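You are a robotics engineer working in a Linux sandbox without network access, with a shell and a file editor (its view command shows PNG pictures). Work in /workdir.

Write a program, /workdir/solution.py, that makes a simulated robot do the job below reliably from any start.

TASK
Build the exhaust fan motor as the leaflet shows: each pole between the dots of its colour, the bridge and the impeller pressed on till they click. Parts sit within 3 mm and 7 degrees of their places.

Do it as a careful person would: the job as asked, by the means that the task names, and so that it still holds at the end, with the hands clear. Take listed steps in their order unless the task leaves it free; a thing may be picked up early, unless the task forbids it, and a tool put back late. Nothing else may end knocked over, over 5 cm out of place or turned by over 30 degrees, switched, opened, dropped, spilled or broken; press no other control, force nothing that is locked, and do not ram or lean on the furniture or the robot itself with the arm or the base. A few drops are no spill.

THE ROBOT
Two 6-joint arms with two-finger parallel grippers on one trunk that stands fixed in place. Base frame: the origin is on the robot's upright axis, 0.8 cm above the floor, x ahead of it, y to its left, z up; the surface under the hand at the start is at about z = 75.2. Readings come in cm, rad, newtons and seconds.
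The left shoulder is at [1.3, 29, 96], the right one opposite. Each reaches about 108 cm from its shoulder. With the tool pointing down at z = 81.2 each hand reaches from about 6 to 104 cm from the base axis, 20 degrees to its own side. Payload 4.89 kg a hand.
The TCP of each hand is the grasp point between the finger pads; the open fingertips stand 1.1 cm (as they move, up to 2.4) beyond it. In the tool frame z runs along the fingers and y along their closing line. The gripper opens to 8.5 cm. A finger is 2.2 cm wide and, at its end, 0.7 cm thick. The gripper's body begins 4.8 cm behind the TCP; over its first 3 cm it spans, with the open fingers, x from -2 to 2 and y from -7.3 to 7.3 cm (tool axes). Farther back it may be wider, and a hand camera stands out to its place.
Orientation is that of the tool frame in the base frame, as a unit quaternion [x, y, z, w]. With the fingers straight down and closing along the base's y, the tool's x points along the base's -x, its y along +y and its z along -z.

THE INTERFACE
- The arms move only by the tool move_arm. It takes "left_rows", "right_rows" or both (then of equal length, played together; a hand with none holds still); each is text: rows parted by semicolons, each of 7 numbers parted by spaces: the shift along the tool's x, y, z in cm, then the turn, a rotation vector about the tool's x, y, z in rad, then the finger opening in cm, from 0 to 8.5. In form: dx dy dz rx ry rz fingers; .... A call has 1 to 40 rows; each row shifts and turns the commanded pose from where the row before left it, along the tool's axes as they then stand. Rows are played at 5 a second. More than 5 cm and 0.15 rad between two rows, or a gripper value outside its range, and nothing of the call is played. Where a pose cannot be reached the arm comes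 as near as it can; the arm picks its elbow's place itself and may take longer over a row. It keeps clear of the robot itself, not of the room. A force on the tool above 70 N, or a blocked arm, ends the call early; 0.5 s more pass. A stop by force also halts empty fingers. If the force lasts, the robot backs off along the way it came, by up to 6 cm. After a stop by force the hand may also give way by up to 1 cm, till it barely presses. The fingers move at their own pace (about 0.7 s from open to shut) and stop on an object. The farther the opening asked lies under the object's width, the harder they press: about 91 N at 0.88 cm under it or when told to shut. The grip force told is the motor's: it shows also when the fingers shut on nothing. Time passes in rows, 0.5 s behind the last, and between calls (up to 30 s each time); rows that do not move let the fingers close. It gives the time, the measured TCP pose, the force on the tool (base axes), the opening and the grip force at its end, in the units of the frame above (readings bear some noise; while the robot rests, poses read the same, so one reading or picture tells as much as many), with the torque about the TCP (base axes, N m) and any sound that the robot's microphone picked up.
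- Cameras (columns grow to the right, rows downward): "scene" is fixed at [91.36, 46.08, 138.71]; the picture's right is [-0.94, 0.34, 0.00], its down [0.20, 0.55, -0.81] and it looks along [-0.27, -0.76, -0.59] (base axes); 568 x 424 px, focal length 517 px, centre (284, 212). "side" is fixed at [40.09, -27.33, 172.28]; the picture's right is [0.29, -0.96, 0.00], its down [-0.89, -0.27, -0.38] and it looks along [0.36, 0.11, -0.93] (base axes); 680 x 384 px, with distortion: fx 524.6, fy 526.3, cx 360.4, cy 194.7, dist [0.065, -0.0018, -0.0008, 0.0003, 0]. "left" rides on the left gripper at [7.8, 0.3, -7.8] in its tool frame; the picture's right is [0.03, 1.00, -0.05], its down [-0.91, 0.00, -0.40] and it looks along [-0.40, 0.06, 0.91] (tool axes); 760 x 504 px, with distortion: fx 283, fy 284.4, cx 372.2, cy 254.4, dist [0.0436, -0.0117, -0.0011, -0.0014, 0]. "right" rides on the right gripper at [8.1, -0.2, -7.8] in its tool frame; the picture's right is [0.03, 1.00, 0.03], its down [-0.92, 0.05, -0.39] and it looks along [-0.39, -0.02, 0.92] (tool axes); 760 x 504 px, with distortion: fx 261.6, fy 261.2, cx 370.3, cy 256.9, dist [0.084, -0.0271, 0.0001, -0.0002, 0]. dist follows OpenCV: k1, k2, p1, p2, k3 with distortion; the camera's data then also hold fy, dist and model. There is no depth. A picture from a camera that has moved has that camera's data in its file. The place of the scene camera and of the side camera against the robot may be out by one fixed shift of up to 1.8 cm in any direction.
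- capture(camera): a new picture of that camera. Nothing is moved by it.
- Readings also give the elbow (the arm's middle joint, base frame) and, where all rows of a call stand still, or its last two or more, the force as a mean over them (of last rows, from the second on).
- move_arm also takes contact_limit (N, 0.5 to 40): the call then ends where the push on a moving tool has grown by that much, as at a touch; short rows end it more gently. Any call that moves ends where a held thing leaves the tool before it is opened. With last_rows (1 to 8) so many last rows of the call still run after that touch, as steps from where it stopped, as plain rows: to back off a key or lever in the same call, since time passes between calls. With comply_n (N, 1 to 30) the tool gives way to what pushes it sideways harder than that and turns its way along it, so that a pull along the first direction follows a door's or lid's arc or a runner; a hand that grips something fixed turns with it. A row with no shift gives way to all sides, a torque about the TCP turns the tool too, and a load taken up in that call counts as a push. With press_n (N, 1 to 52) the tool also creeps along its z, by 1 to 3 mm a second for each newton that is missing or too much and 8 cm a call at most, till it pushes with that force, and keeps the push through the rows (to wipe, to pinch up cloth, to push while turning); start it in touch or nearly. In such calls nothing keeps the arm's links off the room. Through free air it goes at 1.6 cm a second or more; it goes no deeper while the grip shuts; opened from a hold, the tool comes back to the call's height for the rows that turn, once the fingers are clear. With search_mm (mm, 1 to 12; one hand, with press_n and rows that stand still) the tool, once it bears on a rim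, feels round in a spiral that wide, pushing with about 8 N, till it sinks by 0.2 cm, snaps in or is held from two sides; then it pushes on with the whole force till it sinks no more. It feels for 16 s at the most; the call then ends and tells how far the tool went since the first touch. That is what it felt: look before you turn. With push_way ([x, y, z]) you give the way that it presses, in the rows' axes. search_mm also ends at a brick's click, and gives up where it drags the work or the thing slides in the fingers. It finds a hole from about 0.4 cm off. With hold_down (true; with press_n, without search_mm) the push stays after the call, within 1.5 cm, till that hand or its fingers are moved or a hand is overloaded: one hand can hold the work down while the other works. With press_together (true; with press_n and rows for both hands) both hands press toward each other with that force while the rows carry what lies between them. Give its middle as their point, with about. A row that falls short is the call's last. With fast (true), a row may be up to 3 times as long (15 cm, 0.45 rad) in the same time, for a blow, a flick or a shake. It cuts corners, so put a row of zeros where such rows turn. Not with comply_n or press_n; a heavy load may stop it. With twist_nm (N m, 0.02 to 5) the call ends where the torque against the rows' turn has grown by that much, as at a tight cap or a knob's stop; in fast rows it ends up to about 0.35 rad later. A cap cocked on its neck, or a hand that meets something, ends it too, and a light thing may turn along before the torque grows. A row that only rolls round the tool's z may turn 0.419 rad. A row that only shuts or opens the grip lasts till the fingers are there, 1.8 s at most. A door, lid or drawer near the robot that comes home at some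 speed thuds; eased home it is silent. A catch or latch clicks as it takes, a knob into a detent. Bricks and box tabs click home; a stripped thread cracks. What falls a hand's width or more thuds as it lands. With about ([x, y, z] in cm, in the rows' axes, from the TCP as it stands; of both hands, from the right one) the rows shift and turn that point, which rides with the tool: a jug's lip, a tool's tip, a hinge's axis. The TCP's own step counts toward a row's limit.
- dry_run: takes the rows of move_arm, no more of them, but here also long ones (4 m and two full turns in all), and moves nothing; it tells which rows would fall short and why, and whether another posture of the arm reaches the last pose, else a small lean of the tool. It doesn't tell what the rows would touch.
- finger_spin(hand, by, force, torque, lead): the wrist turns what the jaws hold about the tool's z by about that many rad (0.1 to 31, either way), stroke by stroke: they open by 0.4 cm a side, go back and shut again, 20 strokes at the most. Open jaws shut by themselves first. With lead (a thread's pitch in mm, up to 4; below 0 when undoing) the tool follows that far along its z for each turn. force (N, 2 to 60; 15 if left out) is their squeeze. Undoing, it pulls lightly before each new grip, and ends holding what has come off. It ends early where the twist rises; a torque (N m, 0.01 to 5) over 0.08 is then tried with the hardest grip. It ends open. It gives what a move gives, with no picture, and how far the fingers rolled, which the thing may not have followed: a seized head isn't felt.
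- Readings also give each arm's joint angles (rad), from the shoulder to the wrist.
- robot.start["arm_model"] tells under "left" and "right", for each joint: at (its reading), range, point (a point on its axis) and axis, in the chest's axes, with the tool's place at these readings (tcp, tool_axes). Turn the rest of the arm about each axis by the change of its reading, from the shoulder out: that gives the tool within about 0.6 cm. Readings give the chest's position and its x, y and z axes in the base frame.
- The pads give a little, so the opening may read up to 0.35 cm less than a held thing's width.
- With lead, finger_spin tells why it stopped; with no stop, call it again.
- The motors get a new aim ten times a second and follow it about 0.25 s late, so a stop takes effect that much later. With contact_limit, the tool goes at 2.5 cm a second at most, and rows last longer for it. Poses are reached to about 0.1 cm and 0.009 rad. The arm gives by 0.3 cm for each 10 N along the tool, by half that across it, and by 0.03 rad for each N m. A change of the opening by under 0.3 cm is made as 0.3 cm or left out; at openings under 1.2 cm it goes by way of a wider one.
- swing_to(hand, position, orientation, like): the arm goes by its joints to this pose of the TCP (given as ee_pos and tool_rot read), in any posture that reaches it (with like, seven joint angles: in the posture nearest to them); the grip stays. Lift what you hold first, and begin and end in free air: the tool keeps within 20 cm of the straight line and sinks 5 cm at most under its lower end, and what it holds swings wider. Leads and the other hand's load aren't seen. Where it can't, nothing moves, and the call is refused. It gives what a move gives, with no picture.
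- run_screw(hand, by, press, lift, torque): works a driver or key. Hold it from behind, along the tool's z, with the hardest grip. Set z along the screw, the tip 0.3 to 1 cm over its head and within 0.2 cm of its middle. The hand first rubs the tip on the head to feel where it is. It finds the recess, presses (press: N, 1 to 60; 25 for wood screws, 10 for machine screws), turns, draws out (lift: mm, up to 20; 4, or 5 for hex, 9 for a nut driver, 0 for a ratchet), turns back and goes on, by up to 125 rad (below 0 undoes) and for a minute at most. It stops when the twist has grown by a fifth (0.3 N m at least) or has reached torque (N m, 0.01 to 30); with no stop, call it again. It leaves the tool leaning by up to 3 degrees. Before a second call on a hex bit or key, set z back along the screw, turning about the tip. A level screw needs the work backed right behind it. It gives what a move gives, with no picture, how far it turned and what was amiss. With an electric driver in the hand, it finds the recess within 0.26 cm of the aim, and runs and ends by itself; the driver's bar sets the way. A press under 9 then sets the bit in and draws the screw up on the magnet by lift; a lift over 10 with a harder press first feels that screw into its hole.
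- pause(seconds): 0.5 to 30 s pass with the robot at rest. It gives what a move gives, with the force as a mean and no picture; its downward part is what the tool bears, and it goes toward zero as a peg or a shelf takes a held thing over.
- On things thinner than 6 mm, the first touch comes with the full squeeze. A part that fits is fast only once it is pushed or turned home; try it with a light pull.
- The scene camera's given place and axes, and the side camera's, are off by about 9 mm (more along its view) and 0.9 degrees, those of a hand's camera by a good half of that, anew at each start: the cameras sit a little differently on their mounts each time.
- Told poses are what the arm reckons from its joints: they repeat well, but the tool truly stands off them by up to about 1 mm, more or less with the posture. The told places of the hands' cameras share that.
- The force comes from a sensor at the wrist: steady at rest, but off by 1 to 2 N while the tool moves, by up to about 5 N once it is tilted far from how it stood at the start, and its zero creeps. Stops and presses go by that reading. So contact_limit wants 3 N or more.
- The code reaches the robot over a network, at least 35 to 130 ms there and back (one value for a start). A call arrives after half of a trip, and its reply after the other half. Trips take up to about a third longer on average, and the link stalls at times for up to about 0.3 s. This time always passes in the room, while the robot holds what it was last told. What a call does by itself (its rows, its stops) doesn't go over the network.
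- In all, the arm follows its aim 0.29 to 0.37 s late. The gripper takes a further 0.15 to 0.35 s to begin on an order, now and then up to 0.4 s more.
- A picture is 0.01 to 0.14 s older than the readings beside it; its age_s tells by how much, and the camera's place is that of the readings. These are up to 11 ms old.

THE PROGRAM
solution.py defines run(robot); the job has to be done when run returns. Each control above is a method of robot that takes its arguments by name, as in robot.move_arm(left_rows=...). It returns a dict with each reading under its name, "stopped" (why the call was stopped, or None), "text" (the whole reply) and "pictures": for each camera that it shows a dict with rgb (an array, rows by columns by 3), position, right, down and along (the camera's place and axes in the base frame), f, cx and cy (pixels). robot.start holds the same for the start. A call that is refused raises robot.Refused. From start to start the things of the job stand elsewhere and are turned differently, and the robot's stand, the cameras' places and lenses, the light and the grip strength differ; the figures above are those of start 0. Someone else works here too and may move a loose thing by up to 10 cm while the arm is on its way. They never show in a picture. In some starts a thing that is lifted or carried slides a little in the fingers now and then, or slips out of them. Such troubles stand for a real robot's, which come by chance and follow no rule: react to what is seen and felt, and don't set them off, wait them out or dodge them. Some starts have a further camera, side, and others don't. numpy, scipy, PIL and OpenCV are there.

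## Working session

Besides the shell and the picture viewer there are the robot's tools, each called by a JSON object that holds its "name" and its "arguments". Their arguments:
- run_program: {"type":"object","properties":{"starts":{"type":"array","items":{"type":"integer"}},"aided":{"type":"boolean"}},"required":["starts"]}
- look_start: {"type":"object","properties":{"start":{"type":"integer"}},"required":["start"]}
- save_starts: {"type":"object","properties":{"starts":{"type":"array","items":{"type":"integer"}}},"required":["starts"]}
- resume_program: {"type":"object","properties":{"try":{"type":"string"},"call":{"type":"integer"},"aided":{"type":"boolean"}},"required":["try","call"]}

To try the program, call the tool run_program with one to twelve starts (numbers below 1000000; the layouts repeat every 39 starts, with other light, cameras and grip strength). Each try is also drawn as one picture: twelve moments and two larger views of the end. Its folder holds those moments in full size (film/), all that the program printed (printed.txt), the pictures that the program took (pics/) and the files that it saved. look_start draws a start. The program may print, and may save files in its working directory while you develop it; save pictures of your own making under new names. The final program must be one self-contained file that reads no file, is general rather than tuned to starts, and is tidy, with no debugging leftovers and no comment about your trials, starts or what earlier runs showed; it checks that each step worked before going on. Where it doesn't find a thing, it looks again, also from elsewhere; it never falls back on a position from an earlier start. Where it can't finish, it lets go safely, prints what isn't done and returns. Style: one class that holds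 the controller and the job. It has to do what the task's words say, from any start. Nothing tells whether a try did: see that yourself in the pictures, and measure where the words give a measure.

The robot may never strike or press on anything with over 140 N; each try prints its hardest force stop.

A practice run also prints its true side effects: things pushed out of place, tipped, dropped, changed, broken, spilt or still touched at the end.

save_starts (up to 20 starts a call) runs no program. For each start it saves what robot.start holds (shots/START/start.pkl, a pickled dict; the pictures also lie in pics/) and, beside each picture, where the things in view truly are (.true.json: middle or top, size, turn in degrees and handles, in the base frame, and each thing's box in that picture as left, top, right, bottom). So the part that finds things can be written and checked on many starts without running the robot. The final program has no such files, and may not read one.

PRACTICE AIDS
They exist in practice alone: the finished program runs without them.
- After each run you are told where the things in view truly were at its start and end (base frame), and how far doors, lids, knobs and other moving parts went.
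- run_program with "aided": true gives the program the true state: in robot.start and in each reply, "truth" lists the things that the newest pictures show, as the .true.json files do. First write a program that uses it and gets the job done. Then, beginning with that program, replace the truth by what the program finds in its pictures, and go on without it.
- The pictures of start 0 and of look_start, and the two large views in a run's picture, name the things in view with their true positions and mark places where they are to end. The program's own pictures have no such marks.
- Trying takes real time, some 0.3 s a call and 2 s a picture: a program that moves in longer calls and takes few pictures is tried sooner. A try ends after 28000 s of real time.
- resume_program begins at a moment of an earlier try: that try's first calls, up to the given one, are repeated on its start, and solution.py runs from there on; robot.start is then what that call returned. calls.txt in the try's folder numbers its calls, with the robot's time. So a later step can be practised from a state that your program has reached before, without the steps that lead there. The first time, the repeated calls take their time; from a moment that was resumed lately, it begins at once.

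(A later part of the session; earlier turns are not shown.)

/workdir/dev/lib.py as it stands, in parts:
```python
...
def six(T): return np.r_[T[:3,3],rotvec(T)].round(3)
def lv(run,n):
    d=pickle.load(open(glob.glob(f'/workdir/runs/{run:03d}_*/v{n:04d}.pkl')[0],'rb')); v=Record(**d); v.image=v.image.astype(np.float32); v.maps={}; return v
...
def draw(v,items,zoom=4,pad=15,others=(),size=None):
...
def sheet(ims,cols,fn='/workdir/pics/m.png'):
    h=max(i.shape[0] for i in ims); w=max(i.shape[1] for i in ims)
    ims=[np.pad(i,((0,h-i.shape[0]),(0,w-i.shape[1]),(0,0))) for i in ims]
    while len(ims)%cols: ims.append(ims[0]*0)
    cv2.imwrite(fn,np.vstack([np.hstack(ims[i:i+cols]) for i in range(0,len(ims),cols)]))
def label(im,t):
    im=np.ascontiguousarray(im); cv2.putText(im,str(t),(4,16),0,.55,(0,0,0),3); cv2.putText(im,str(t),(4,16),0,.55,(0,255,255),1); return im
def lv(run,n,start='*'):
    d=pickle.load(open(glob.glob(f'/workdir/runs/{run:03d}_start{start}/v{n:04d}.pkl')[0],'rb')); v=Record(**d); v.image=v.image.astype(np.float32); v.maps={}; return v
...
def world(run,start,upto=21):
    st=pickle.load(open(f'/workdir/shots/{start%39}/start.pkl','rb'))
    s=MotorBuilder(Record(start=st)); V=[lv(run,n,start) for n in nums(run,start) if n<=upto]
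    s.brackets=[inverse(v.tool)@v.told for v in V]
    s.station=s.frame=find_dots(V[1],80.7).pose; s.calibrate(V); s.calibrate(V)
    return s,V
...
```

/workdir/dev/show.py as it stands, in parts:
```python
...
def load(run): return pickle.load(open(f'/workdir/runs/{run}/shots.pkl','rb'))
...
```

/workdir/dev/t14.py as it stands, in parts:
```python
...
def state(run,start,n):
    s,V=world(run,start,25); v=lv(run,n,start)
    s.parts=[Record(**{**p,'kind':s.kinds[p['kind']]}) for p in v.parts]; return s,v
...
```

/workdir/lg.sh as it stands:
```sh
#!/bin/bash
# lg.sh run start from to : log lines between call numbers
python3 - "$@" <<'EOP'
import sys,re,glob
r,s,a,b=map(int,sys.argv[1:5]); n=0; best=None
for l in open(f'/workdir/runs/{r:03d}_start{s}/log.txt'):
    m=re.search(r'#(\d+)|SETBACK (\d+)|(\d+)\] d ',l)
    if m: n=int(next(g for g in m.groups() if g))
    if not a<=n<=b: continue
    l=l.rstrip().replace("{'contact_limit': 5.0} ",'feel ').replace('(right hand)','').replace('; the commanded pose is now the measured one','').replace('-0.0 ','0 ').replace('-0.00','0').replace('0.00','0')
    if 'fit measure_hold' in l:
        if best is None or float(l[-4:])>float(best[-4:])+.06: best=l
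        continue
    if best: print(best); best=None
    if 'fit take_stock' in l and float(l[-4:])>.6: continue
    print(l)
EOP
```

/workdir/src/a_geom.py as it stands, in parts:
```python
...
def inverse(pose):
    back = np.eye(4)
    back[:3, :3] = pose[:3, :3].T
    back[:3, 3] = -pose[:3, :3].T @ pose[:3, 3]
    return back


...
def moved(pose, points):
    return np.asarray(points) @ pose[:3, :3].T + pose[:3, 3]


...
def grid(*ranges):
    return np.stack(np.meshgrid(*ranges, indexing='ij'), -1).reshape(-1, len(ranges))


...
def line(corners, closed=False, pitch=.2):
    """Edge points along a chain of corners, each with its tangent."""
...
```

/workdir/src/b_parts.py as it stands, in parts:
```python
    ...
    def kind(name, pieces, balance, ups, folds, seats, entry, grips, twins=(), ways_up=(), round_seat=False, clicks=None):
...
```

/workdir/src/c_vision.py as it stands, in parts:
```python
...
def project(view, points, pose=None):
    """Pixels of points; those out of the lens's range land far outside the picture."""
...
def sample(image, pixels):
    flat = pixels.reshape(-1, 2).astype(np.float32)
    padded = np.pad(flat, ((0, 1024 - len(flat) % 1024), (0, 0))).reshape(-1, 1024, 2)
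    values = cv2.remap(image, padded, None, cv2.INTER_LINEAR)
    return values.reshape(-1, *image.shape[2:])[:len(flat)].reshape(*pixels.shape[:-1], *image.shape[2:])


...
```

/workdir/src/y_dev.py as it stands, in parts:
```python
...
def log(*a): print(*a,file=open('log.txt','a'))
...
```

```bash
cd /workdir && ./sm.sh 14 6; echo ------; ./sm.sh 14 1; cat dev/vs.py dev/t14.py dev/ed.py dev/lib.py
```

```text
   fit examine blue pole [27, 29] d 0 0 0 / -0.1 0.1 -0.2 share 0.56
   fit examine blue pole [27, 29] d 0 0 0 / 0.0 -0.1 0.0 share 0.52
   fit examine blue pole [27, 29] d -0.02 0.01 0 / 0.1 0.2 0.1 share 0.53
!! inject drop blue pole 37
!! SETBACK 38 the blue pole slipped out of the fingers
   find blue pole in 3: -1.67 24.42 1.37 / 89.9 -4.3 -3.6 merit 0.72 2s
   fit examine red pole [66, 68] d -0.01 0 0.02 / 0.1 0.2 0.1 share 0.56
!! inject drop red pole 75
!! SETBACK 76 the red pole slipped out of the fingers
   find red pole in 3: -5.35 15.77 1.36 / -78.6 52.7 -53.9 merit 0.77 2s
   fit examine red pole [104, 106] d -0.01 -0.01 -0.01 / -0.3 0.0 0.5 share 0.53
   fit examine red pole [104, 106] d -0.01 -0.01 0 / -0.3 0.1 -0.4 share 0.53
== take red pole #106 from -5.38 15.78 1.41 / -78.3 52.9 -53.5 seat 3 c11.3 w1.68 o2.3 tip[0.  0.4 3.6] t45/45 r-0.2/-1.4
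== take blue pole #122 from -1.63 24.43 1.34 / 89.7 -4.1 -4.1 seat 0 c10.1 w1.68 o2.9 tip[ 0.  -0.4  3.6] t45/45 r1.3/0.6
  #143 t349.2 {} at [75.48, -21.34, 83.79] off 0 F [0.1, -1.2, -0.5] g 0.0 61.4 ['stopped in row 4 : the held thing left the tool']
!! SETBACK 143 the separator slipped out of the fingers
   find separator in 3: 10.52 22.65 -0.05 / -0.2 -0.2 -0.6 merit 0.88 1s
!! inject drop separator 164
!! SETBACK 165 the separator slipped out of the fingers
   find separator in 3: 17.13 14.08 -0.66 / 75.7 -24.9 -50.2 merit 0.83 4s
!! inject drop separator 186
  #187 t462.2 {} at [75.46, -21.39, 91.32] off 0.04 F [0.6, -0.7, -1.0] g 1.19 0.1 ['heard: thud']
!! SETBACK 187 the separator slipped out of the fingers
   find separator in 3: 13.70 12.97 1.05 / 133.7 60.6 21.4 merit 0.55 4s
   find separator in 9: -6.38 -5.52 1.24 / 153.6 -67.2 54.5 merit 0.44 8s
   find separator in 2: 17.03 14.17 -0.06 / -60.0 -81.8 124.7 merit 0.48 3s
!! inject drop separator 221
!! SETBACK 222 the separator slipped out of the fingers
   find separator in 3: 0.53 19.68 1.00 / 113.9 -23.9 114.1 merit 0.82 1s
   find separator in 3: 14.54 4.32 -0.24 / -1.3 -27.7 91.4 merit 0.44 4s
   find separator in 9: 16.75 14.62 -0.82 / 14.7 -95.5 63.9 merit 0.44 8s
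   find separator in 2: 13.57 11.12 1.13 / -112.9 27.9 -47.7 merit 0.45 3s
  #254 t662.3 {} at [73.71, -31.07, 93.88] off 0 F [0.2, -0.8, -0.1] g 0.0 57.2 ['stopped in row 5 : the held thing left the tool']
!! SETBACK 254 the separator slipped out of the fingers
   find separator in 3: 9.17 15.02 0.13 / 83.7 -38.3 -39.0 merit 0.85 1s
   find separator in 3: 9.70 14.41 -0.17 / 38.2 -82.3 24.4 merit 0.47 3s
   find separator in 9: 9.09 15.10 -0.29 / 95.1 -10.3 -67.1 merit 0.55 7s
   find separator in 2: 16.44 14.49 -0.01 / 81.4 -13.6 -50.8 merit 0.50 2s
== take separator #280 from 0.56 19.64 0.94 / 113.1 -22.3 113.2 seat 2 c4.0 w0.37 o1.6 tip[0.2 0.  3.9] t45/45 r0.3/-0.4
   find separator in 3: 9.35 14.78 -0.59 / -79.9 -84.2 124.5 merit 0.43 3s
   find separator in 9: 5.65 11.91 0.14 / -108.0 22.8 -55.7 merit 0.44 8s
   find separator in 2: 16.87 13.89 -0.12 / 66.3 -35.1 -36.5 merit 0.46 3s
== take separator #314 from 9.19 15.03 0.13 / 83.4 -38.1 -39.1 seat None c11.1 w2.06 o3.3 tip[-0.   0.   3.6] t0/1 r-0.8/1.3
!! SETBACK 323 the separator slipped out of the fingers
   find separator in 3: -18.75 6.31 -0.71 / 89.9 -2.2 -1.4 merit 0.88 1s
   find separator in 3: -19.12 1.81 0.79 / -100.8 24.2 13.4 merit 0.56 4s
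   fit take_stock separator [335, 337] d -0.15 0.13 -0.07 / 2.2 1.0 -1.9 share 0.46
== take separator #337 from -19.32 1.74 0.75 / -99.1 23.4 10.6 seat 0 c7.9 w2.06 o3.3 tip[ 0.   0.4 -0.2] t30/56 r1.2/1.7
   fit take separator [339] d 0.04 -0.02 0.02 / 0.3 0.8 0.2 share 0.25
!! SETBACK 339 the separator has been moved
   fit take_stock separator [345, 347] d -0.04 0.10 0.05 / 1.0 0.9 -1.3 share 0.41
== take separator #347 from -19.39 1.79 0.66 / -98.4 23.0 8.7 seat 0 c8.4 w2.06 o3.3 tip[0.  0.2 0.1] t29/56 r1.2/1.7
   fit take separator [349] d -0.03 0.01 0 / 0.5 1.6 0.3 share 0.25
!! SETBACK 349 the separator has been moved
   fit take_stock separator [355, 357] d 0.10 0.03 -0.01 / 0.1 -1.2 -0.4 share 0.47
== take separator #357 from -19.31 1.75 0.60 / -98.2 21.7 9.4 seat 0 c9.5 w2.06 o3.3 tip[0.  0.1 0.1] t33/51 r1.1/1.6
   fit take separator [359] d 0.15 -0.06 0.07 / -0.2 -0.7 -0.1 share 0.26
!! SETBACK 359 the separator has been moved
------
   fit examine red pole [27, 29] d 0 0.01 0 / 0.1 -0.2 0.2 share 0.56
   fit examine red pole [27, 29] d 0 0 0 / 0.1 -0.4 -0.2 share 0.51
   fit examine red pole [27, 29] d -0.03 0.01 0 / 0.1 0.3 0.1 share 0.54
!! inject drop red pole 36
  #37 t101.9 {} at [75.02, -19.63, 91.92] off 0.03 F [1.0, -1.0, -0.7] g 2.59 0.1 ['heard: thud']
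!! SETBACK 37 the red pole slipped out of the fingers
   find red pole in 3: -5.78 13.97 -0.01 / -0.4 0.3 121.8 merit 0.73 2s
   fit examine red pole [49, 51] d 0 0 0 / 0.1 0.0 0.1 share 0.52
   fit examine red pole [49, 51] d 0 0 0 / 0.1 -0.2 0 share 0.50
   fit examine red pole [49, 51] d -0.01 0 0 / 0.0 0.1 0 share 0.52
   hold red pole [58] [0.58, 0.63, 0.48, 0.46, 0.44, 0.37, 0.34]
   fit take_stock separator [67] d 0 -0.07 0 / 0 0 -0.5 share 0.49
   fit examine blue pole [65, 67] d 0 0 0 / 0.1 -0.1 0.1 share 0.51
   fit examine blue pole [65, 67] d 0 0 0 / 0 -0.1 0.0 share 0.48
   fit examine blue pole [65, 67] d 0.01 0 0 / 0 -0.2 -0.1 share 0.52
!! inject drop blue pole 75
!! SETBACK 76 the blue pole slipped out of the fingers
   find blue pole in 3: -4.88 13.42 0.01 / 0.2 -0.1 75.6 merit 0.75 2s
   fit examine blue pole [88, 90] d 0 -0.01 0.01 / -0.1 -0.2 0 share 0.57
   fit examine blue pole [88, 90] d 0 0.01 0.01 / 0.2 0.1 0 share 0.53
   fit examine blue pole [88, 90] d 0.02 0 -0.01 / 0.2 -0.3 0 share 0.55
   fit take_stock separator [104] d -0.01 0.02 0 / 0.0 0 -0.3 share 0.55
   fit examine red pole [104, 106] d 0 0 0.01 / 0.1 0 -0.1 share 0.54
   fit examine red pole [104, 106] d 0 0 -0.01 / 0.1 0.1 0.0 share 0.54
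   fit examine blue pole [120, 122] d 0 0 0.02 / -0.2 0.1 0 share 0.55
!! inject drop separator 145
!! SETBACK 146 the separator slipped out of the fingers
   find separator in 3: 10.66 12.82 1.08 / 2.5 -90.0 3.5 merit 0.77 1s
!! inject drop separator 169
  #170 t377.1 {} at [88.33, -20.98, 91.83] off 0.04 F [1.1, -0.5, -0.3] g 1.21 0.1 ['heard: thud']
!! SETBACK 170 the separator slipped out of the fingers
   fit take_stock separator [176, 178, 180] d 0.07 -0.02 0.01 / -1.2 0.8 1.5 share 0.22
   find separator in 3: 13.30 12.68 0.98 / 54.7 -78.3 -56.1 merit 0.77 4s
   find separator in 3: 5.57 13.86 0.17 / 67.3 72.2 72.0 merit 0.82 1s
!! inject drop separator 192
!! SETBACK 193 the separator slipped out of the fingers
   find separator in 3: 9.54 16.04 0.90 / 37.6 84.3 37.7 merit 0.79 4s
   fit take_stock separator [207] d 0 0 0.01 / 0 -0.1 0.0 share 0.56
== take separator #223 from 5.57 13.87 0.20 / 66.8 72.4 71.5 seat None c11.4 w2.20 o3.4 tip[-0.   0.   0.5] t1/0 r0.1/-1.6
== take separator #238 from -18.97 1.52 -0.70 / 0.3 -126.3 -126.8 seat None c12.7 w2.20 o3.4 tip[0.  0.5 3.7] t36/54 r-1.2/0.0
   hold separator [245] [0.76, 0.81, 0.55, 0.6, 0.54, 0.47, 0.48, 0.59, 0.5, 0.39, 0.43, 0.43, 0.4]
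   fit take_stock separator [251, 253] d -0.09 -0.03 -0.04 / -2.1 0.8 1.1 share 0.46
   fit take separator [255] d 0.03 0.07 0 / 0.0 0 0.7 share 0.50
   fit take_stock separator [267, 269] d 0.04 -0.05 -0.10 / 0.1 1.4 -0.4 share 0.42
== take separator #269 from 13.38 12.62 0.97 / 54.8 -77.2 -55.2 seat None c14.6 w2.20 o3.4 tip[-0.   0.   5.3] t19/0 r0.2/1.6
   fit take separator [271] d -0.11 0.04 0.02 / 0.4 1.2 0.0 share 0.32
!! SETBACK 271 the separator has been moved
   fit take_stock separator [277, 279] d -0.03 -0.08 0 / 0.7 0.8 -0.3 share 0.54
== take separator #279 from 13.38 12.63 0.88 / 55.9 -76.8 -54.6 seat None c14.2 w2.20 o3.4 tip[-0.   0.   5.3] t19/0 r0.2/1.6
   fit take separator [281] d 0 0 -0.03 / 0 0 0.0 share 0.42
!! SETBACK 283 the fingers did not get the separator
   find separator in 3: 8.40 12.78 0.81 / -92.1 51.6 -92.5 merit 0.84 4s
!! SETBACK 297 the separator cannot be gripped as it lies
!! SETBACK 305 the separator cannot be gripped as it lies
!! SETBACK 313 the separator cannot be gripped as it lies
!! SETBACK 321 the separator cannot be gripped as it lies
from lib import *
run,start,z=int(sys.argv[1]),sys.argv[2],float(sys.argv[3]); ns=[int(a) for a in sys.argv[4:]] or nums(run,start)
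sheet([label(cv2.resize(bgr(lv(run,n,start))[::-1,::-1],None,fx=z,fy=z,interpolation=cv2.INTER_AREA),n) for n in ns],min(len(ns),int(2.01/z)))
from lib import *
def state(run,start,n):
    s,V=world(run,start,25); v=lv(run,n,start)
    s.parts=[Record(**{**p,'kind':s.kinds[p['kind']]}) for p in v.parts]; return s,v
if __name__=='__main__':
    s,v=state(9,31,161); p=[p for p in s.parts if p.kind.name=='rotor'][0]
    print(six(inverse(s.station)@p.pose),(inverse(s.station)@p.pose)[:3,2])
    cloud=s.cloud(p); own=moved(p.pose,np.r_[p.kind.body.skin,p.kind.body.edges[:,:3]]); H=s.holds(p); print(len(H)); c=[0]*4; ok=[]
    for h in H:
        if not s.within_reach(h.tool): c[0]+=1
        elif gap(s.hand(h.way.width+.3),moved(inverse(h.tool),own),.2)<.08: c[1]+=1
        elif s.crowding(h.tool,h.way.width+.6,cloud,(0,1.5),.6)==np.inf: c[2]+=1
        else: c[3]+=1; ok.append(h)
    print(c)
    for h in H[:4]: e,r=s.posture(h.tool); print(moved(inverse(s.station),e),r,norm(e-s.shoulder))
def sub(fn,a,b,n=1):
    fn='/workdir/src/'+fn+'.py'
    s=open(fn).read(); assert s.count(a)==1 or n==0,(fn,s.count(a),a); open(fn,'w').write(s.replace(a,b))
def method(fn,name,text):
    import re
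    fn='/workdir/src/'+fn+'.py'; s=open(fn).read()
    m=re.search(r'^( *)def '+name+r'\(.*?(?=^\n*\1(?:def |# ---)|^\n*class |\Z)',s,re.S|re.M); assert m,name
    open(fn,'w').write(s[:m.start()]+text.strip('\n')+'\n'*bool(text)+s[m.end()+(not text):])
import pickle,glob,json,time,sys,os
exec(''.join(open(f'/workdir/src/{n}.py').read() for n in('a_geom','b_parts','c_vision','c2_search','d_job')))
np.set_printoptions(precision=3, suppress=True, linewidth=200)
def six(T): return np.r_[T[:3,3],rotvec(T)].round(3)
def lv(run,n):
    d=pickle.load(open(glob.glob(f'/workdir/runs/{run:03d}_*/v{n:04d}.pkl')[0],'rb')); v=Record(**d); v.image=v.image.astype(np.float32); v.maps={}; return v
def nums(run): return sorted(int(f[-8:-4]) for f in glob.glob(f'/workdir/runs/{run:03d}_*/v*.pkl'))
def bgr(v): return v.image[...,::-1].astype(np.uint8)
def draw(v,items,zoom=4,pad=15,others=(),size=None):
    px=np.vstack([seen_edges(v,b,p,others)[1] for b,p in items])
    if not len(px): return np.zeros((10,10,3),np.uint8)
    lo=np.maximum(px.min(0)-pad,0).astype(int); hi=(px.max(0)+pad).astype(int)
    im=v.image[lo[1]:hi[1],lo[0]:hi[0],::-1].astype(np.uint8)
    if size: zoom=size/max(im.shape[:2])
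    im=cv2.resize(im,None,fx=zoom,fy=zoom,interpolation=cv2.INTER_CUBIC)
    for q in (px-lo+.5)*zoom-.5: cv2.circle(im,(int(round(q[0])),int(round(q[1]))),1 if zoom>2.5 else 0,(0,255,0),-1)
    return im
def sheet(ims,cols,fn='/workdir/pics/m.png'):
    h=max(i.shape[0] for i in ims); w=max(i.shape[1] for i in ims)
    ims=[np.pad(i,((0,h-i.shape[0]),(0,w-i.shape[1]),(0,0))) for i in ims]
    while len(ims)%cols: ims.append(ims[0]*0)
    cv2.imwrite(fn,np.vstack([np.hstack(ims[i:i+cols]) for i in range(0,len(ims),cols)]))
def label(im,t):
    im=np.ascontiguousarray(im); cv2.putText(im,str(t),(4,16),0,.55,(0,0,0),3); cv2.putText(im,str(t),(4,16),0,.55,(0,255,255),1); return im
def lv(run,n,start='*'):
    d=pickle.load(open(glob.glob(f'/workdir/runs/{run:03d}_start{start}/v{n:04d}.pkl')[0],'rb')); v=Record(**d); v.image=v.image.astype(np.float32); v.maps={}; return v
def nums(run,start='*'): return sorted(int(f[-8:-4]) for f in glob.glob(f'/workdir/runs/{run:03d}_start{start}/v*.pkl'))
NAMES={'red wound pole':'red pole','blue wound pole':'blue pole','fibre separator':'separator','cage rotor':'rotor','bearing bridge':'bridge','green impeller':'impeller'}
def world(run,start,upto=21):
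    st=pickle.load(open(f'/workdir/shots/{start%39}/start.pkl','rb'))
    s=MotorBuilder(Record(start=st)); V=[lv(run,n,start) for n in nums(run,start) if n<=upto]
    s.brackets=[inverse(v.tool)@v.told for v in V]
    s.station=s.frame=find_dots(V[1],80.7).pose; s.calibrate(V); s.calibrate(V)
    return s,V
def trueparts(s,truth):
    out=[]
    for t in truth:
        if t['name'] in NAMES:
            k=s.kinds[NAMES[t['name']]]; T=shift(*t['centre'][:2],s.station[2,3])@turn(Z*np.radians(t['yaw']))
            if 'pole' in k.name: T=T@shift(-.43,0,0)
            if k.name=='rotor': T[2,3]=t['centre'][2]-4.87*s.scale
            if k.name=='bridge': T=T@shift(0,0,.8*s.scale)@turn(Z*PI/2)
            if k.name=='impeller': T=T@shift(-.2,0,0)
            out.append(Record(kind=k,pose=T,seat=None,t=t))
    return out
_lv=lv
def lv(run,n,start='*'):
    v=_lv(run,n,start)
    if not hasattr(v.screens[0][0].solids[0],'corners'):
        g=2*(abs(v.screens[0][0].solids[0].middle[1])-.375); v.screens=[(Record(solids=hand_shape(g).solids[4:]),v.screens[0][1])]
    return v
```

```bash
cd /workdir/dev && python3 vs.py 14 6 1.0 325 327 329 331
```

```text
Traceback (most recent call last):
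  File "/workdir/dev/vs.py", line 3, in <module>
    sheet([label(cv2.resize(bgr(lv(run,n,start))[::-1,::-1],None,fx=z,fy=z,interpolation=cv2.INTER_AREA),n) for n in ns],min(len(ns),int(2.01/z)))
                                ~~^^^^^^^^^^^^^
  File "/workdir/dev/lib.py", line 48, in lv
    v=_lv(run,n,start)
  File "/workdir/dev/lib.py", line 26, in lv
    d=pickle.load(open(glob.glob(f'/workdir/runs/{run:03d}_start{start}/v{n:04d}.pkl')[0],'rb')); v=Record(**d); v.image=v.image.astype(np.float32); v.maps={}; return v
                       ~~~~~~~~~~~~~~~~~~~~~~~~~~~~~~~~~~~~~~~~~~~~~~~~~~~~~~~~~~~~~~~^^^
IndexError: list index out of range
```

View /workdir/pics/m.png

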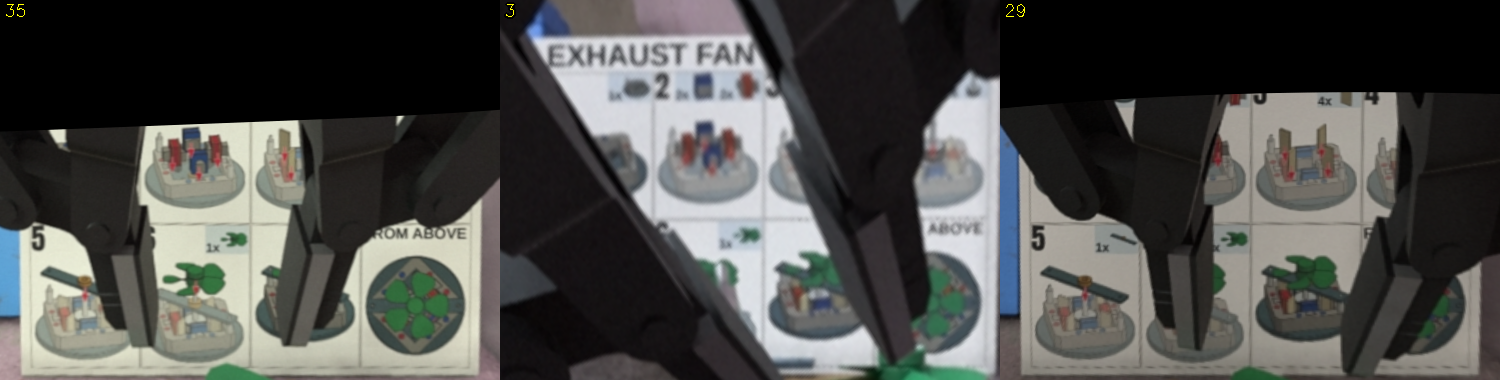

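```bash
cd /workdir/dev && ls ../runs/014_start6/ | grep '^v' | tr '\n' ' ' | sed 's/\.pkl//g;s/v0*//g'; echo; ../lg.sh 14 6 314 335
```

```text
3 5 7 9 11 13 15 17 19 21 23 25 27 29 31 42 44 46 48 50 52 54 59 64 66 68 70 80 82 84 86 88 90 92 97 102 104 106 108 113 118 120 122 124 129 134 136 138 140 147 149 151 153 155 157 159 169 171 173 175 177 179 181 191 193 195 197 199 201 203 205 207 209 211 213 215 226 228 230 232 234 236 238 240 242 244 246 248 250 258 260 262 264 266 268 270 272 274 276 278 280 282 287 292 294 296 298 300 302 304 306 308 310 312 314 316 321 327 329 331 333 335 337 339 343 345 347 349 353 355 357 359 363 
   find separator in 2: 16.87 13.89 -0.12 / 66.3 -35.1 -36.5 merit 0.46 3s
== take separator #314 from 9.19 15.03 0.13 / 83.4 -38.1 -39.1 seat None c11.1 w2.06 o3.3 tip[-0.   0.   3.6] t0/1 r-0.8/1.3
   fit take separator [316] d 0.02 0 0 / 0.0 -0.3 0.0 share 0.82
  #317 t897.6 feel at [71.72, -31.5, 78.87] off 0.03 F [0.6, -0.3, 0.9] g 3.28 0.0 []
  held 2.03 28.9
   fit measure_hold separator [321] d -0.09 0.04 -0.02 / 0.0 0.4 -0.1 share 0.82
  #323 t911.3 feel at [46.54, -39.56, 78.34] off 0 F [0.0, 0.5, 3.5] g 1.59 0.2 ["stopped in row 10 : CONTACT"]
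!! SETBACK 323 the separator slipped out of the fingers
   fit follow_frame frame [327] d -0.04 0.02 -0.01 / 0.0 0.0 0.0 share 0.94
   find separator in 3: -18.75 6.31 -0.71 / 89.9 -2.2 -1.4 merit 0.88 1s
   find separator in 3: -19.12 1.81 0.79 / -100.8 24.2 13.4 merit 0.56 4s
```

```bash
cd /workdir/dev && cat fv.py; cat > pv.py <<'EOF'
from lib import *
from t14 import state
# pv.py run start n kindprefix views... : loose parts as known at picture n drawn into views
run,start,n=map(int,sys.argv[1:4]); pre=sys.argv[4]; s,_=state(run,start,n)
P=[p for p in s.parts if p.kind.name.startswith(pre) and p.seat is None]
for p in P: print(p.kind.name,six(inverse(s.station)@p.pose))
ims=[]
for k in sys.argv[5:]:
    v=lv(run,int(k),start); ims.append(label(draw(v,[(p.kind.body,p.pose) for p in P],pad=40,size=620)[::-1,::-1],k))
sheet(ims,min(len(ims),3))
EOF
python3 pv.py 14 1 281 sep 277 279 281; ../lg.sh 14 1 279 297
```

```text
from lib import *
# fv.py run:start:name:n ...
ims=[]
for a in sys.argv[1:]:
    run,start,nm,n=a.split(':'); run,n=int(run),int(n)
    v=lv(run,n,start); K=make_kinds(v.me['scale']); nm=[k for k in K if k.startswith(nm)][0]; k=K[nm]
    F=[f for f in pickle.load(open(f'/workdir/runs/{run:03d}_start{start}/fits.pkl','rb')) if f[1]==nm and n in f[2]]
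    f=(max if F[0][0]=='measure_hold' else min)(F,key=lambda f:f[5])
    ims.append(label(draw(v,[(k.body,f[4])],pad=18,size=330)[::-1,::-1],f'{start} {n} {f[5]:.2f} {v.image.mean():.0f}'))
sheet(ims,min(4,len(ims)))
separator [13.381 12.629  0.882  0.975 -1.341 -0.952]
separator [ 9.563 16.049  0.927  0.647  1.48   0.644]
   fit take_stock separator [277, 279] d -0.03 -0.08 0 / 0.7 0.8 -0.3 share 0.54
== take separator #279 from 13.38 12.63 0.88 / 55.9 -76.8 -54.6 seat None c14.2 w2.20 o3.4 tip[-0.   0.   5.3] t19/0 r0.2/1.6
   fit take separator [281] d 0 0 -0.03 / 0 0 0.0 share 0.42
  #282 t801.8 feel at [89.53, -18.65, 80.27] off 0.05 F [0.1, 0.1, 0.7] g 3.4 0.0 []
!! SETBACK 283 the fingers did not get the separator
   fit follow_frame frame [287] d 0.01 0.02 -0.01 / 0 0.0 0.0 share 0.85
   find separator in 3: 8.40 12.78 0.81 / -92.1 51.6 -92.5 merit 0.84 4s
!! SETBACK 297 the separator cannot be gripped as it lies
```

View /workdir/pics/m.png

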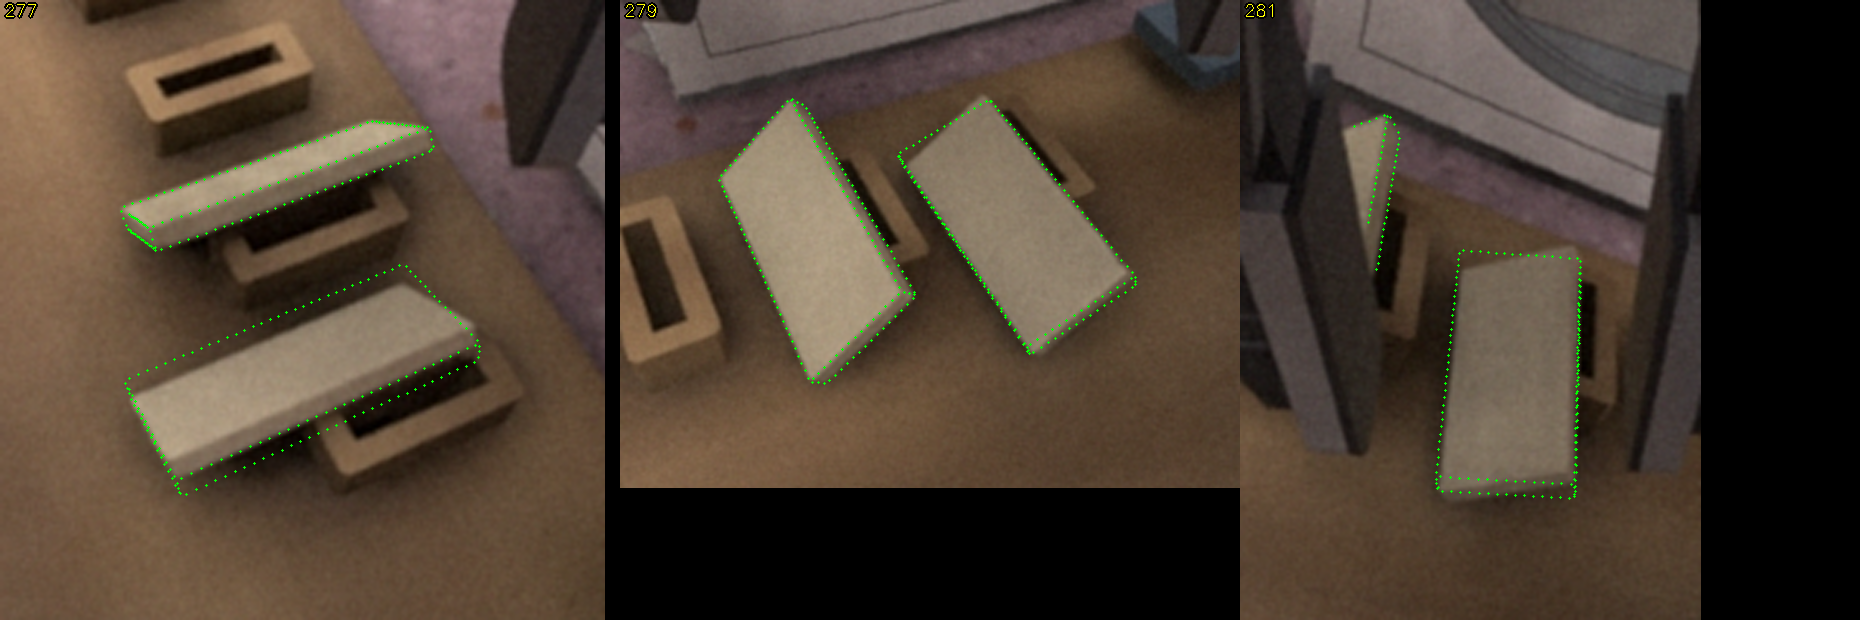

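```bash
cd /workdir/dev && ../sm.sh 14 5 | grep -v examine | head -20; ls ../runs/014_start5/ | grep '^v' | tail -8 | tr '\n' ' '; ../lg.sh 14 6 250 254; python3 pv.py 14 5 125 blue 123 125
```

```text
   find rotor in 12: -15.89 -4.71 -0.91 / 0.4 0.0 159.6 merit 0.58 22s
!! inject drop blue pole 39
  #40 t105.4 {} at [76.27, -29.24, 90.24] off 0.04 F [-0.6, 0.4, -0.1] g 2.56 0.1 ['heard: thud']
!! SETBACK 40 the blue pole slipped out of the fingers
   find blue pole in 3: -7.53 10.37 1.49 / 89.7 -5.0 -4.9 merit 0.63 2s
!! inject drop red pole 78
  #79 t185.2 {} at [79.79, -25.22, 90.49] off 0.02 F [0.1, 0.3, 0.2] g 2.6 0.4 ['heard: thud']
!! SETBACK 79 the red pole slipped out of the fingers
   find red pole in 3: -1.94 18.96 0.53 / -17.3 31.5 55.1 merit 0.72 5s
   fit take_stock red pole [107, 109] d -0.05 0.05 0.03 / 0.5 0.3 0 share 0.57
!! SETBACK 125 the blue pole cannot be gripped as it lies
!! SETBACK 133 the blue pole cannot be gripped as it lies
!! SETBACK 141 the blue pole cannot be gripped as it lies
!! SETBACK 149 the blue pole cannot be gripped as it lies
!! SETBACK 157 the blue pole cannot be gripped as it lies
!! SETBACK 165 the blue pole cannot be gripped as it lies
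!! SETBACK 173 the blue pole cannot be gripped as it lies
v0157.pkl v0161.pkl v0163.pkl v0165.pkl v0169.pkl v0171.pkl v0173.pkl v0177.pkl    fit take separator [250] d 0 -0.01 0 / 0.0 0 -0.3 share 0.82
  #251 t656.7 feel at [75.05, -28.03, 82.32] off 0.05 F [0.8, -1.1, 0.1] g 1.65 0.1 []
  held 0.35 72.2
  #254 t662.3 {} at [73.71, -31.07, 93.88] off 0 F [0.2, -0.8, -0.1] g 0.0 57.2 ['stopped in row 5 : the held thing left the tool']
!! SETBACK 254 the separator slipped out of the fingers
blue pole [-7.506 10.373  1.482  1.572 -0.083 -0.079]
```

View /workdir/pics/m.png

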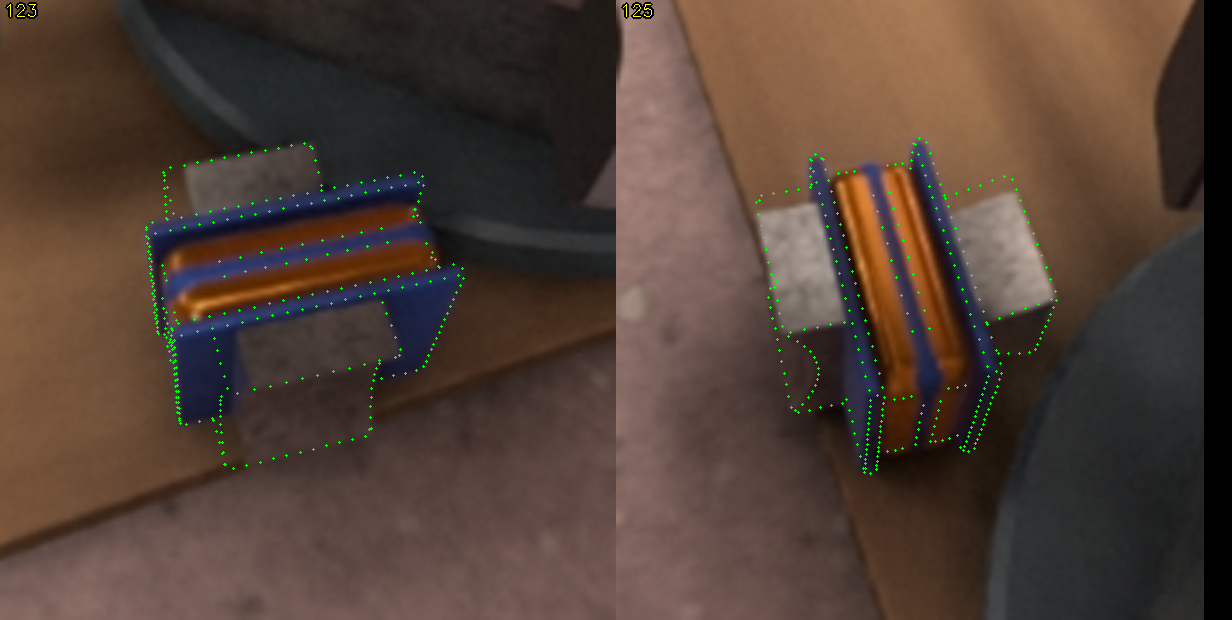

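```bash
cd /workdir && python3 - <<'EOF'
import glob,re
for f in sorted(glob.glob('runs/*/log.txt')):
    k=0; out=[]; nm=''; p0=None
    for l in open(f):
        if '== take' in l: k+=1; nm=' '.join(l.split()[2:4]).split('#')[0]; p0=None
        m=re.search(r' t([\d.]+) .*? at \[(.*?)\]',l)
        if m and p0 is None: p0=(float(m[1]),eval(m[2]))
        if 'left the tool' in l and m:
            p=eval(m[2]); out.append(f'lift{k} {nm} dt{float(m[1])-p0[0]:.1f} dxy{((p[0]-p0[1][0])**2+(p[1]-p0[1][1])**2)**.5:.1f} dz{p[2]-p0[1][2]:.1f}')
    print(f[5:-8],k,out)
EOF
```

```text
008_start2 14 []
008_start23 12 ['lift5 separator  dt5.0 dxy2.9 dz8.8', 'lift11 bridge  dt41.1 dxy14.1 dz8.7']
008_start31 6 ['lift5 red pole dt4.7 dxy0.2 dz9.8']
009_start12 12 ['lift1 blue pole dt5.0 dxy3.4 dz8.5']
009_start3 14 ['lift4 red pole dt5.2 dxy1.5 dz11.6', 'lift7 separator  dt5.2 dxy2.8 dz8.5']
009_start31 8 []
010_start31 4 []
011_start10 10 []
011_start18 14 ['lift3 red pole dt3.6 dxy0.0 dz1.5', 'lift9 separator  dt5.6 dxy13.1 dz8.7']
011_start24 11 []
011_start29 11 []
011_start35 11 []
012_start23 0 []
013_start23 1 []
014_start1 15 []
014_start5 5 []
014_start6 16 ['lift7 separator  dt3.6 dxy0.0 dz1.5', 'lift11 separator  dt5.6 dxy3.3 dz11.6']
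```

```bash
cd /workdir/dev && ls ../runs | grep 007 | tr '\n' ' '; cat > t20.py <<'EOF'
from lib import *
ims=[]
for f in sorted(glob.glob('/workdir/shots/*/start.pkl'),key=lambda f:int(f.split('/')[-2]))[:39]:
    st=pickle.load(open(f,'rb'))
    if 'side' in st['pictures'] or 1:
        p=st['pictures'].get('left'); im=np.asarray(p['rgb'])[...,::-1].astype(np.uint8)
        ims.append(label(cv2.resize(im[::-1,::-1],(380,252),interpolation=cv2.INTER_AREA),f.split('/')[-2]))
sheet(ims[:12],4)
t=json.load(open(glob.glob('/workdir/shots/0/pics/*scene*.true.json')[0]))
for x in (t if isinstance(t,list) else t.get('things',t)): print(str(x)[:170])
EOF
python3 t20.py
```

```text
007_start10 007_start12 007_start18 007_start2 007_start23 007_start24 007_start29 007_start3 007_start31 007_start35 {'name': 'red wound pole', 'centre': [75.9, -1.5, 78.1], 'size': [3.6, 3.1, 4.1], 'yaw': 144.0, 'tilt': 0, 'foot_top_z': [76.1, 80.1], 'box': [244, 330, 276, 366]}
{'name': 'fibre separator', 'centre': [87.6, 3.3, 78.6], 'size': [2.2, 0.4, 5.1], 'yaw': -177.0, 'tilt': 0, 'foot_top_z': [76.1, 81.2], 'box': [178, 381, 199, 411]}
{'name': 'blue wound pole', 'centre': [70.1, -7.0, 78.1], 'size': [3.6, 3.1, 4.1], 'yaw': 46.0, 'tilt': 0, 'foot_top_z': [76.1, 80.1], 'box': [277, 296, 301, 328]}
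{'name': 'fibre separator', 'centre': [86.7, -1.6, 78.6], 'size': [2.2, 0.4, 5.1], 'yaw': -176.0, 'tilt': 0, 'foot_top_z': [76.1, 81.2], 'box': [179, 351, 198, 380]}
{'name': 'red wound pole', 'centre': [78.1, -7.1, 78.1], 'size': [3.6, 3.1, 4.1], 'yaw': -122.0, 'tilt': 0, 'foot_top_z': [76.1, 80.1], 'box': [224, 312, 249, 343]}
{'name': 'fibre separator', 'centre': [84.9, -5.5, 78.6], 'size': [2.2, 0.4, 5.1], 'yaw': -165.0, 'tilt': 0, 'foot_top_z': [76.1, 81.2], 'box': [187, 326, 204, 355]}
{'name': 'blue wound pole', 'centre': [67.3, -1.2, 78.1], 'size': [3.6, 3.1, 4.1], 'yaw': 143.0, 'tilt': 0, 'foot_top_z': [76.1, 80.1], 'box': [300, 318, 331, 353]}
{'name': 'fibre separator', 'centre': [84.9, -11.4, 78.6], 'size': [2.2, 0.4, 5.1], 'yaw': 171.0, 'tilt': 0, 'foot_top_z': [76.1, 81.2], 'box': [179, 300, 197, 325]}
{'name': 'cage rotor', 'centre': [65.5, -38.8, 80.1], 'size': [4.5, 4.5, 9.9], 'yaw': 86.0, 'tilt': 0, 'foot_top_z': [75.1, 85.1], 'box': [247, 170, 268, 212]}
{'name': 'bearing bridge', 'centre': [89.7, -23.5, 77.7], 'size': [17.9, 2.6, 1.6], 'yaw': -85.0, 'tilt': 0, 'foot_top_z': [76.9, 78.5], 'box': [131, 243, 169, 315]}
{'name': 'green impeller', 'centre': [83.8, -40.1, 77.6], 'size': [11.9, 12.2, 3.1], 'yaw': -175.0, 'tilt': 0, 'foot_top_z': [76.1, 79.1], 'box': [136, 199, 198, 236]}
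{'name': 'right emergency stop head', 'centre': [70.6, 10.8, 77.6], 'handles': [[70.6, 10.8, 77.8]], 'moves': 'turns', 'axis': [0.0, 0.0, -1.0], 'pivot': [70.6, 10.8, 78.
{'name': 'right pause button', 'centre': [67.9, 7.6, 76.2], 'moves': 'slides', 'axis': [0.0, 0.0, -1.0], 'now': -0.0, 'shut_open': [0.0, 0.4], 'box': [329, 385, 345, 400]
{'name': 'right start button', 'centre': [67.8, 13.4, 76.2], 'moves': 'slides', 'axis': [0.0, 0.0, -1.0], 'now': -0.0, 'shut_open': [0.0, 0.4], 'box': [347, 420, 361, 424
{'name': 'right emergency stop', 'centre': [70.6, 10.8, 77.1], 'handles': [[70.6, 10.8, 78.3]], 'moves': 'slides', 'axis': [0.0, 0.0, -1.0], 'now': -0.0, 'shut_open': [0.
{'name': 'small green screwdriver', 'centre': [65.0, 25.0, 81.4], 'size': [12.5, 1.5, 1.5], 'yaw': -37.0, 'tilt': 90, 'foot_top_z': [75.2, 87.7]}
```

View /workdir/pics/m.png

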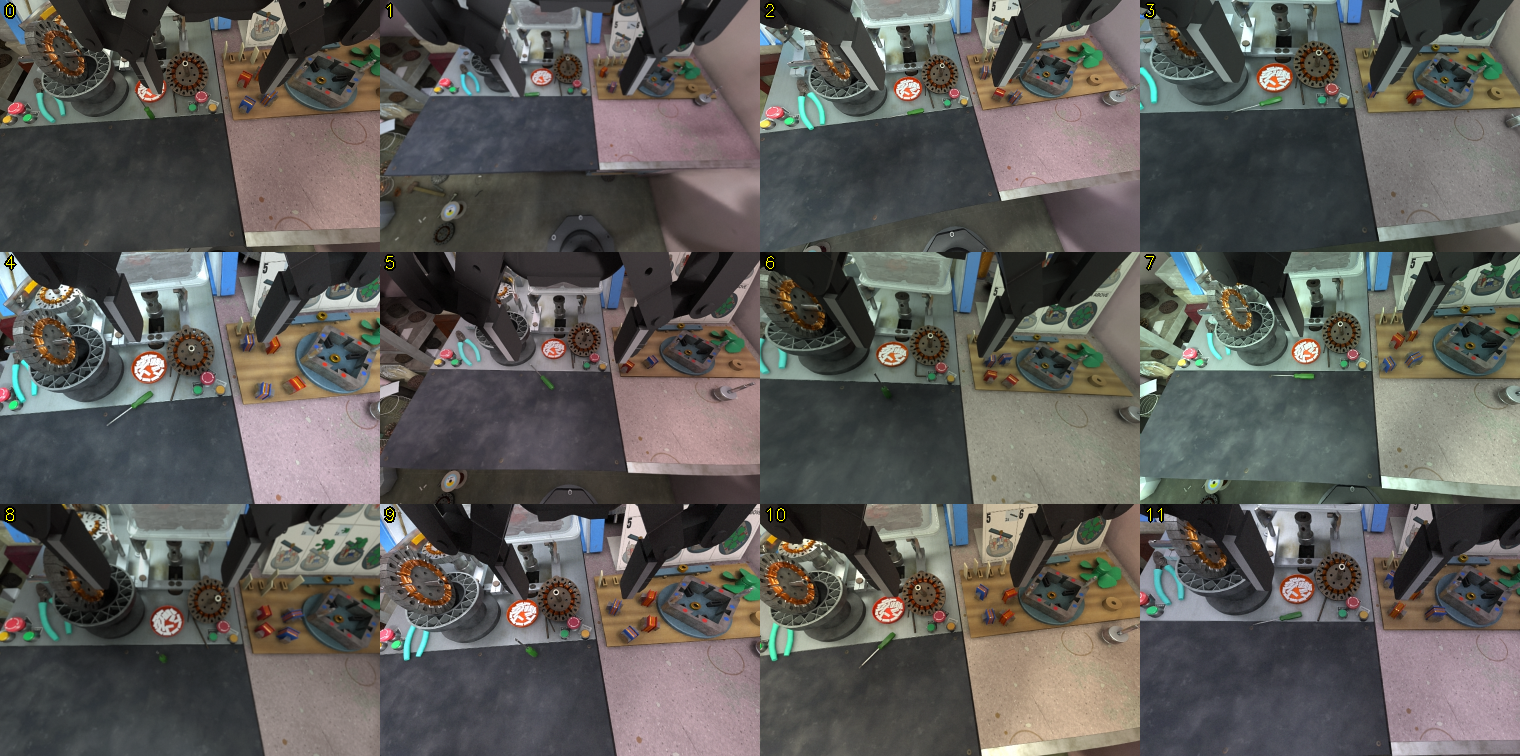

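```bash
cd /workdir/dev && cat > t21.py <<'EOF'
from lib import *
ims=[]
for st in (2,3,10,12,18,23,24,29):
    s,V=world(7,st,25); v=max(V,key=lambda v:(inverse(s.station)@v.pose)[1,3])
    g=grid(np.arange(30,-14,-.125),np.arange(42,18,-.125),[-.9])
    im=sample(v.image,project(v,moved(s.station,g)).reshape(352,192,2))[...,::-1].astype(np.uint8).copy()
    for y in (28.5,32): cv2.line(im,(int((42-y)*8),0),(int((42-y)*8),352),(0,255,255),1)
    for x in (-8,0,14): cv2.line(im,(0,int((30-x)*8)),(192,int((30-x)*8)),(0,255,255),1)
    ims.append(label(im,st))
    t=[x for f in glob.glob(f'/workdir/shots/{st}/pics/*.true.json') for x in json.load(open(f)) if x['name']=='right pause button']
    print(st,moved(inverse(s.station),t[0]['centre']) if t else None,(inverse(s.station)@v.pose)[:3,3])
sheet(ims,8)
EOF
python3 t21.py
```

```text
Traceback (most recent call last):
  File "/workdir/dev/t21.py", line 10, in <module>
    t=[x for f in glob.glob(f'/workdir/shots/{st}/pics/*.true.json') for x in json.load(open(f)) if x['name']=='right pause button']
                                                                                                    ~^^^^^^^^
TypeError: string indices must be integers, not 'str'
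```

View /workdir/pics/m.png

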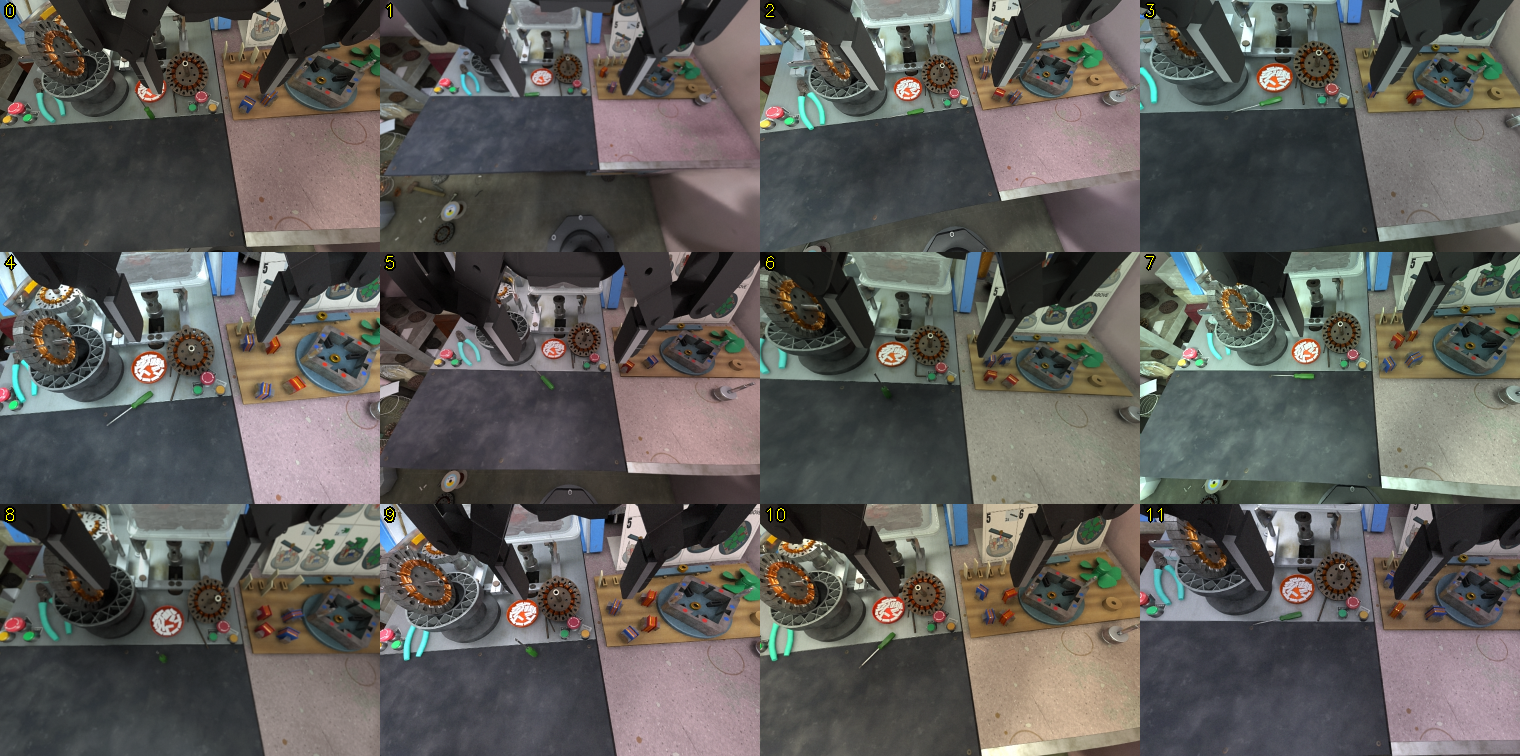

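```bash
cd /workdir/dev && sed -i "s/json.load(open(f)) if/json.load(open(f))['things'] if/" t21.py && python3 t21.py
```

```text
2 None [-1.56  22.762 22.693]
3 [-5.605 30.789  0.505] [-1.169 23.559 21.456]
10 [-5.282 30.799  0.167] [-1.634 23.937 21.925]
12 [-5.51  30.814  0.089] [-1.807 21.4   22.335]
18 [-5.462 30.774  0.219] [-1.7   24.144 21.752]
23 [-5.395 30.802  0.02 ] [-2.385 20.49  22.705]
24 [-5.527 30.721  0.053] [-2.568 21.941 22.255]
29 [-5.346 30.88   0.051] [-3.688 21.131 22.108]
```

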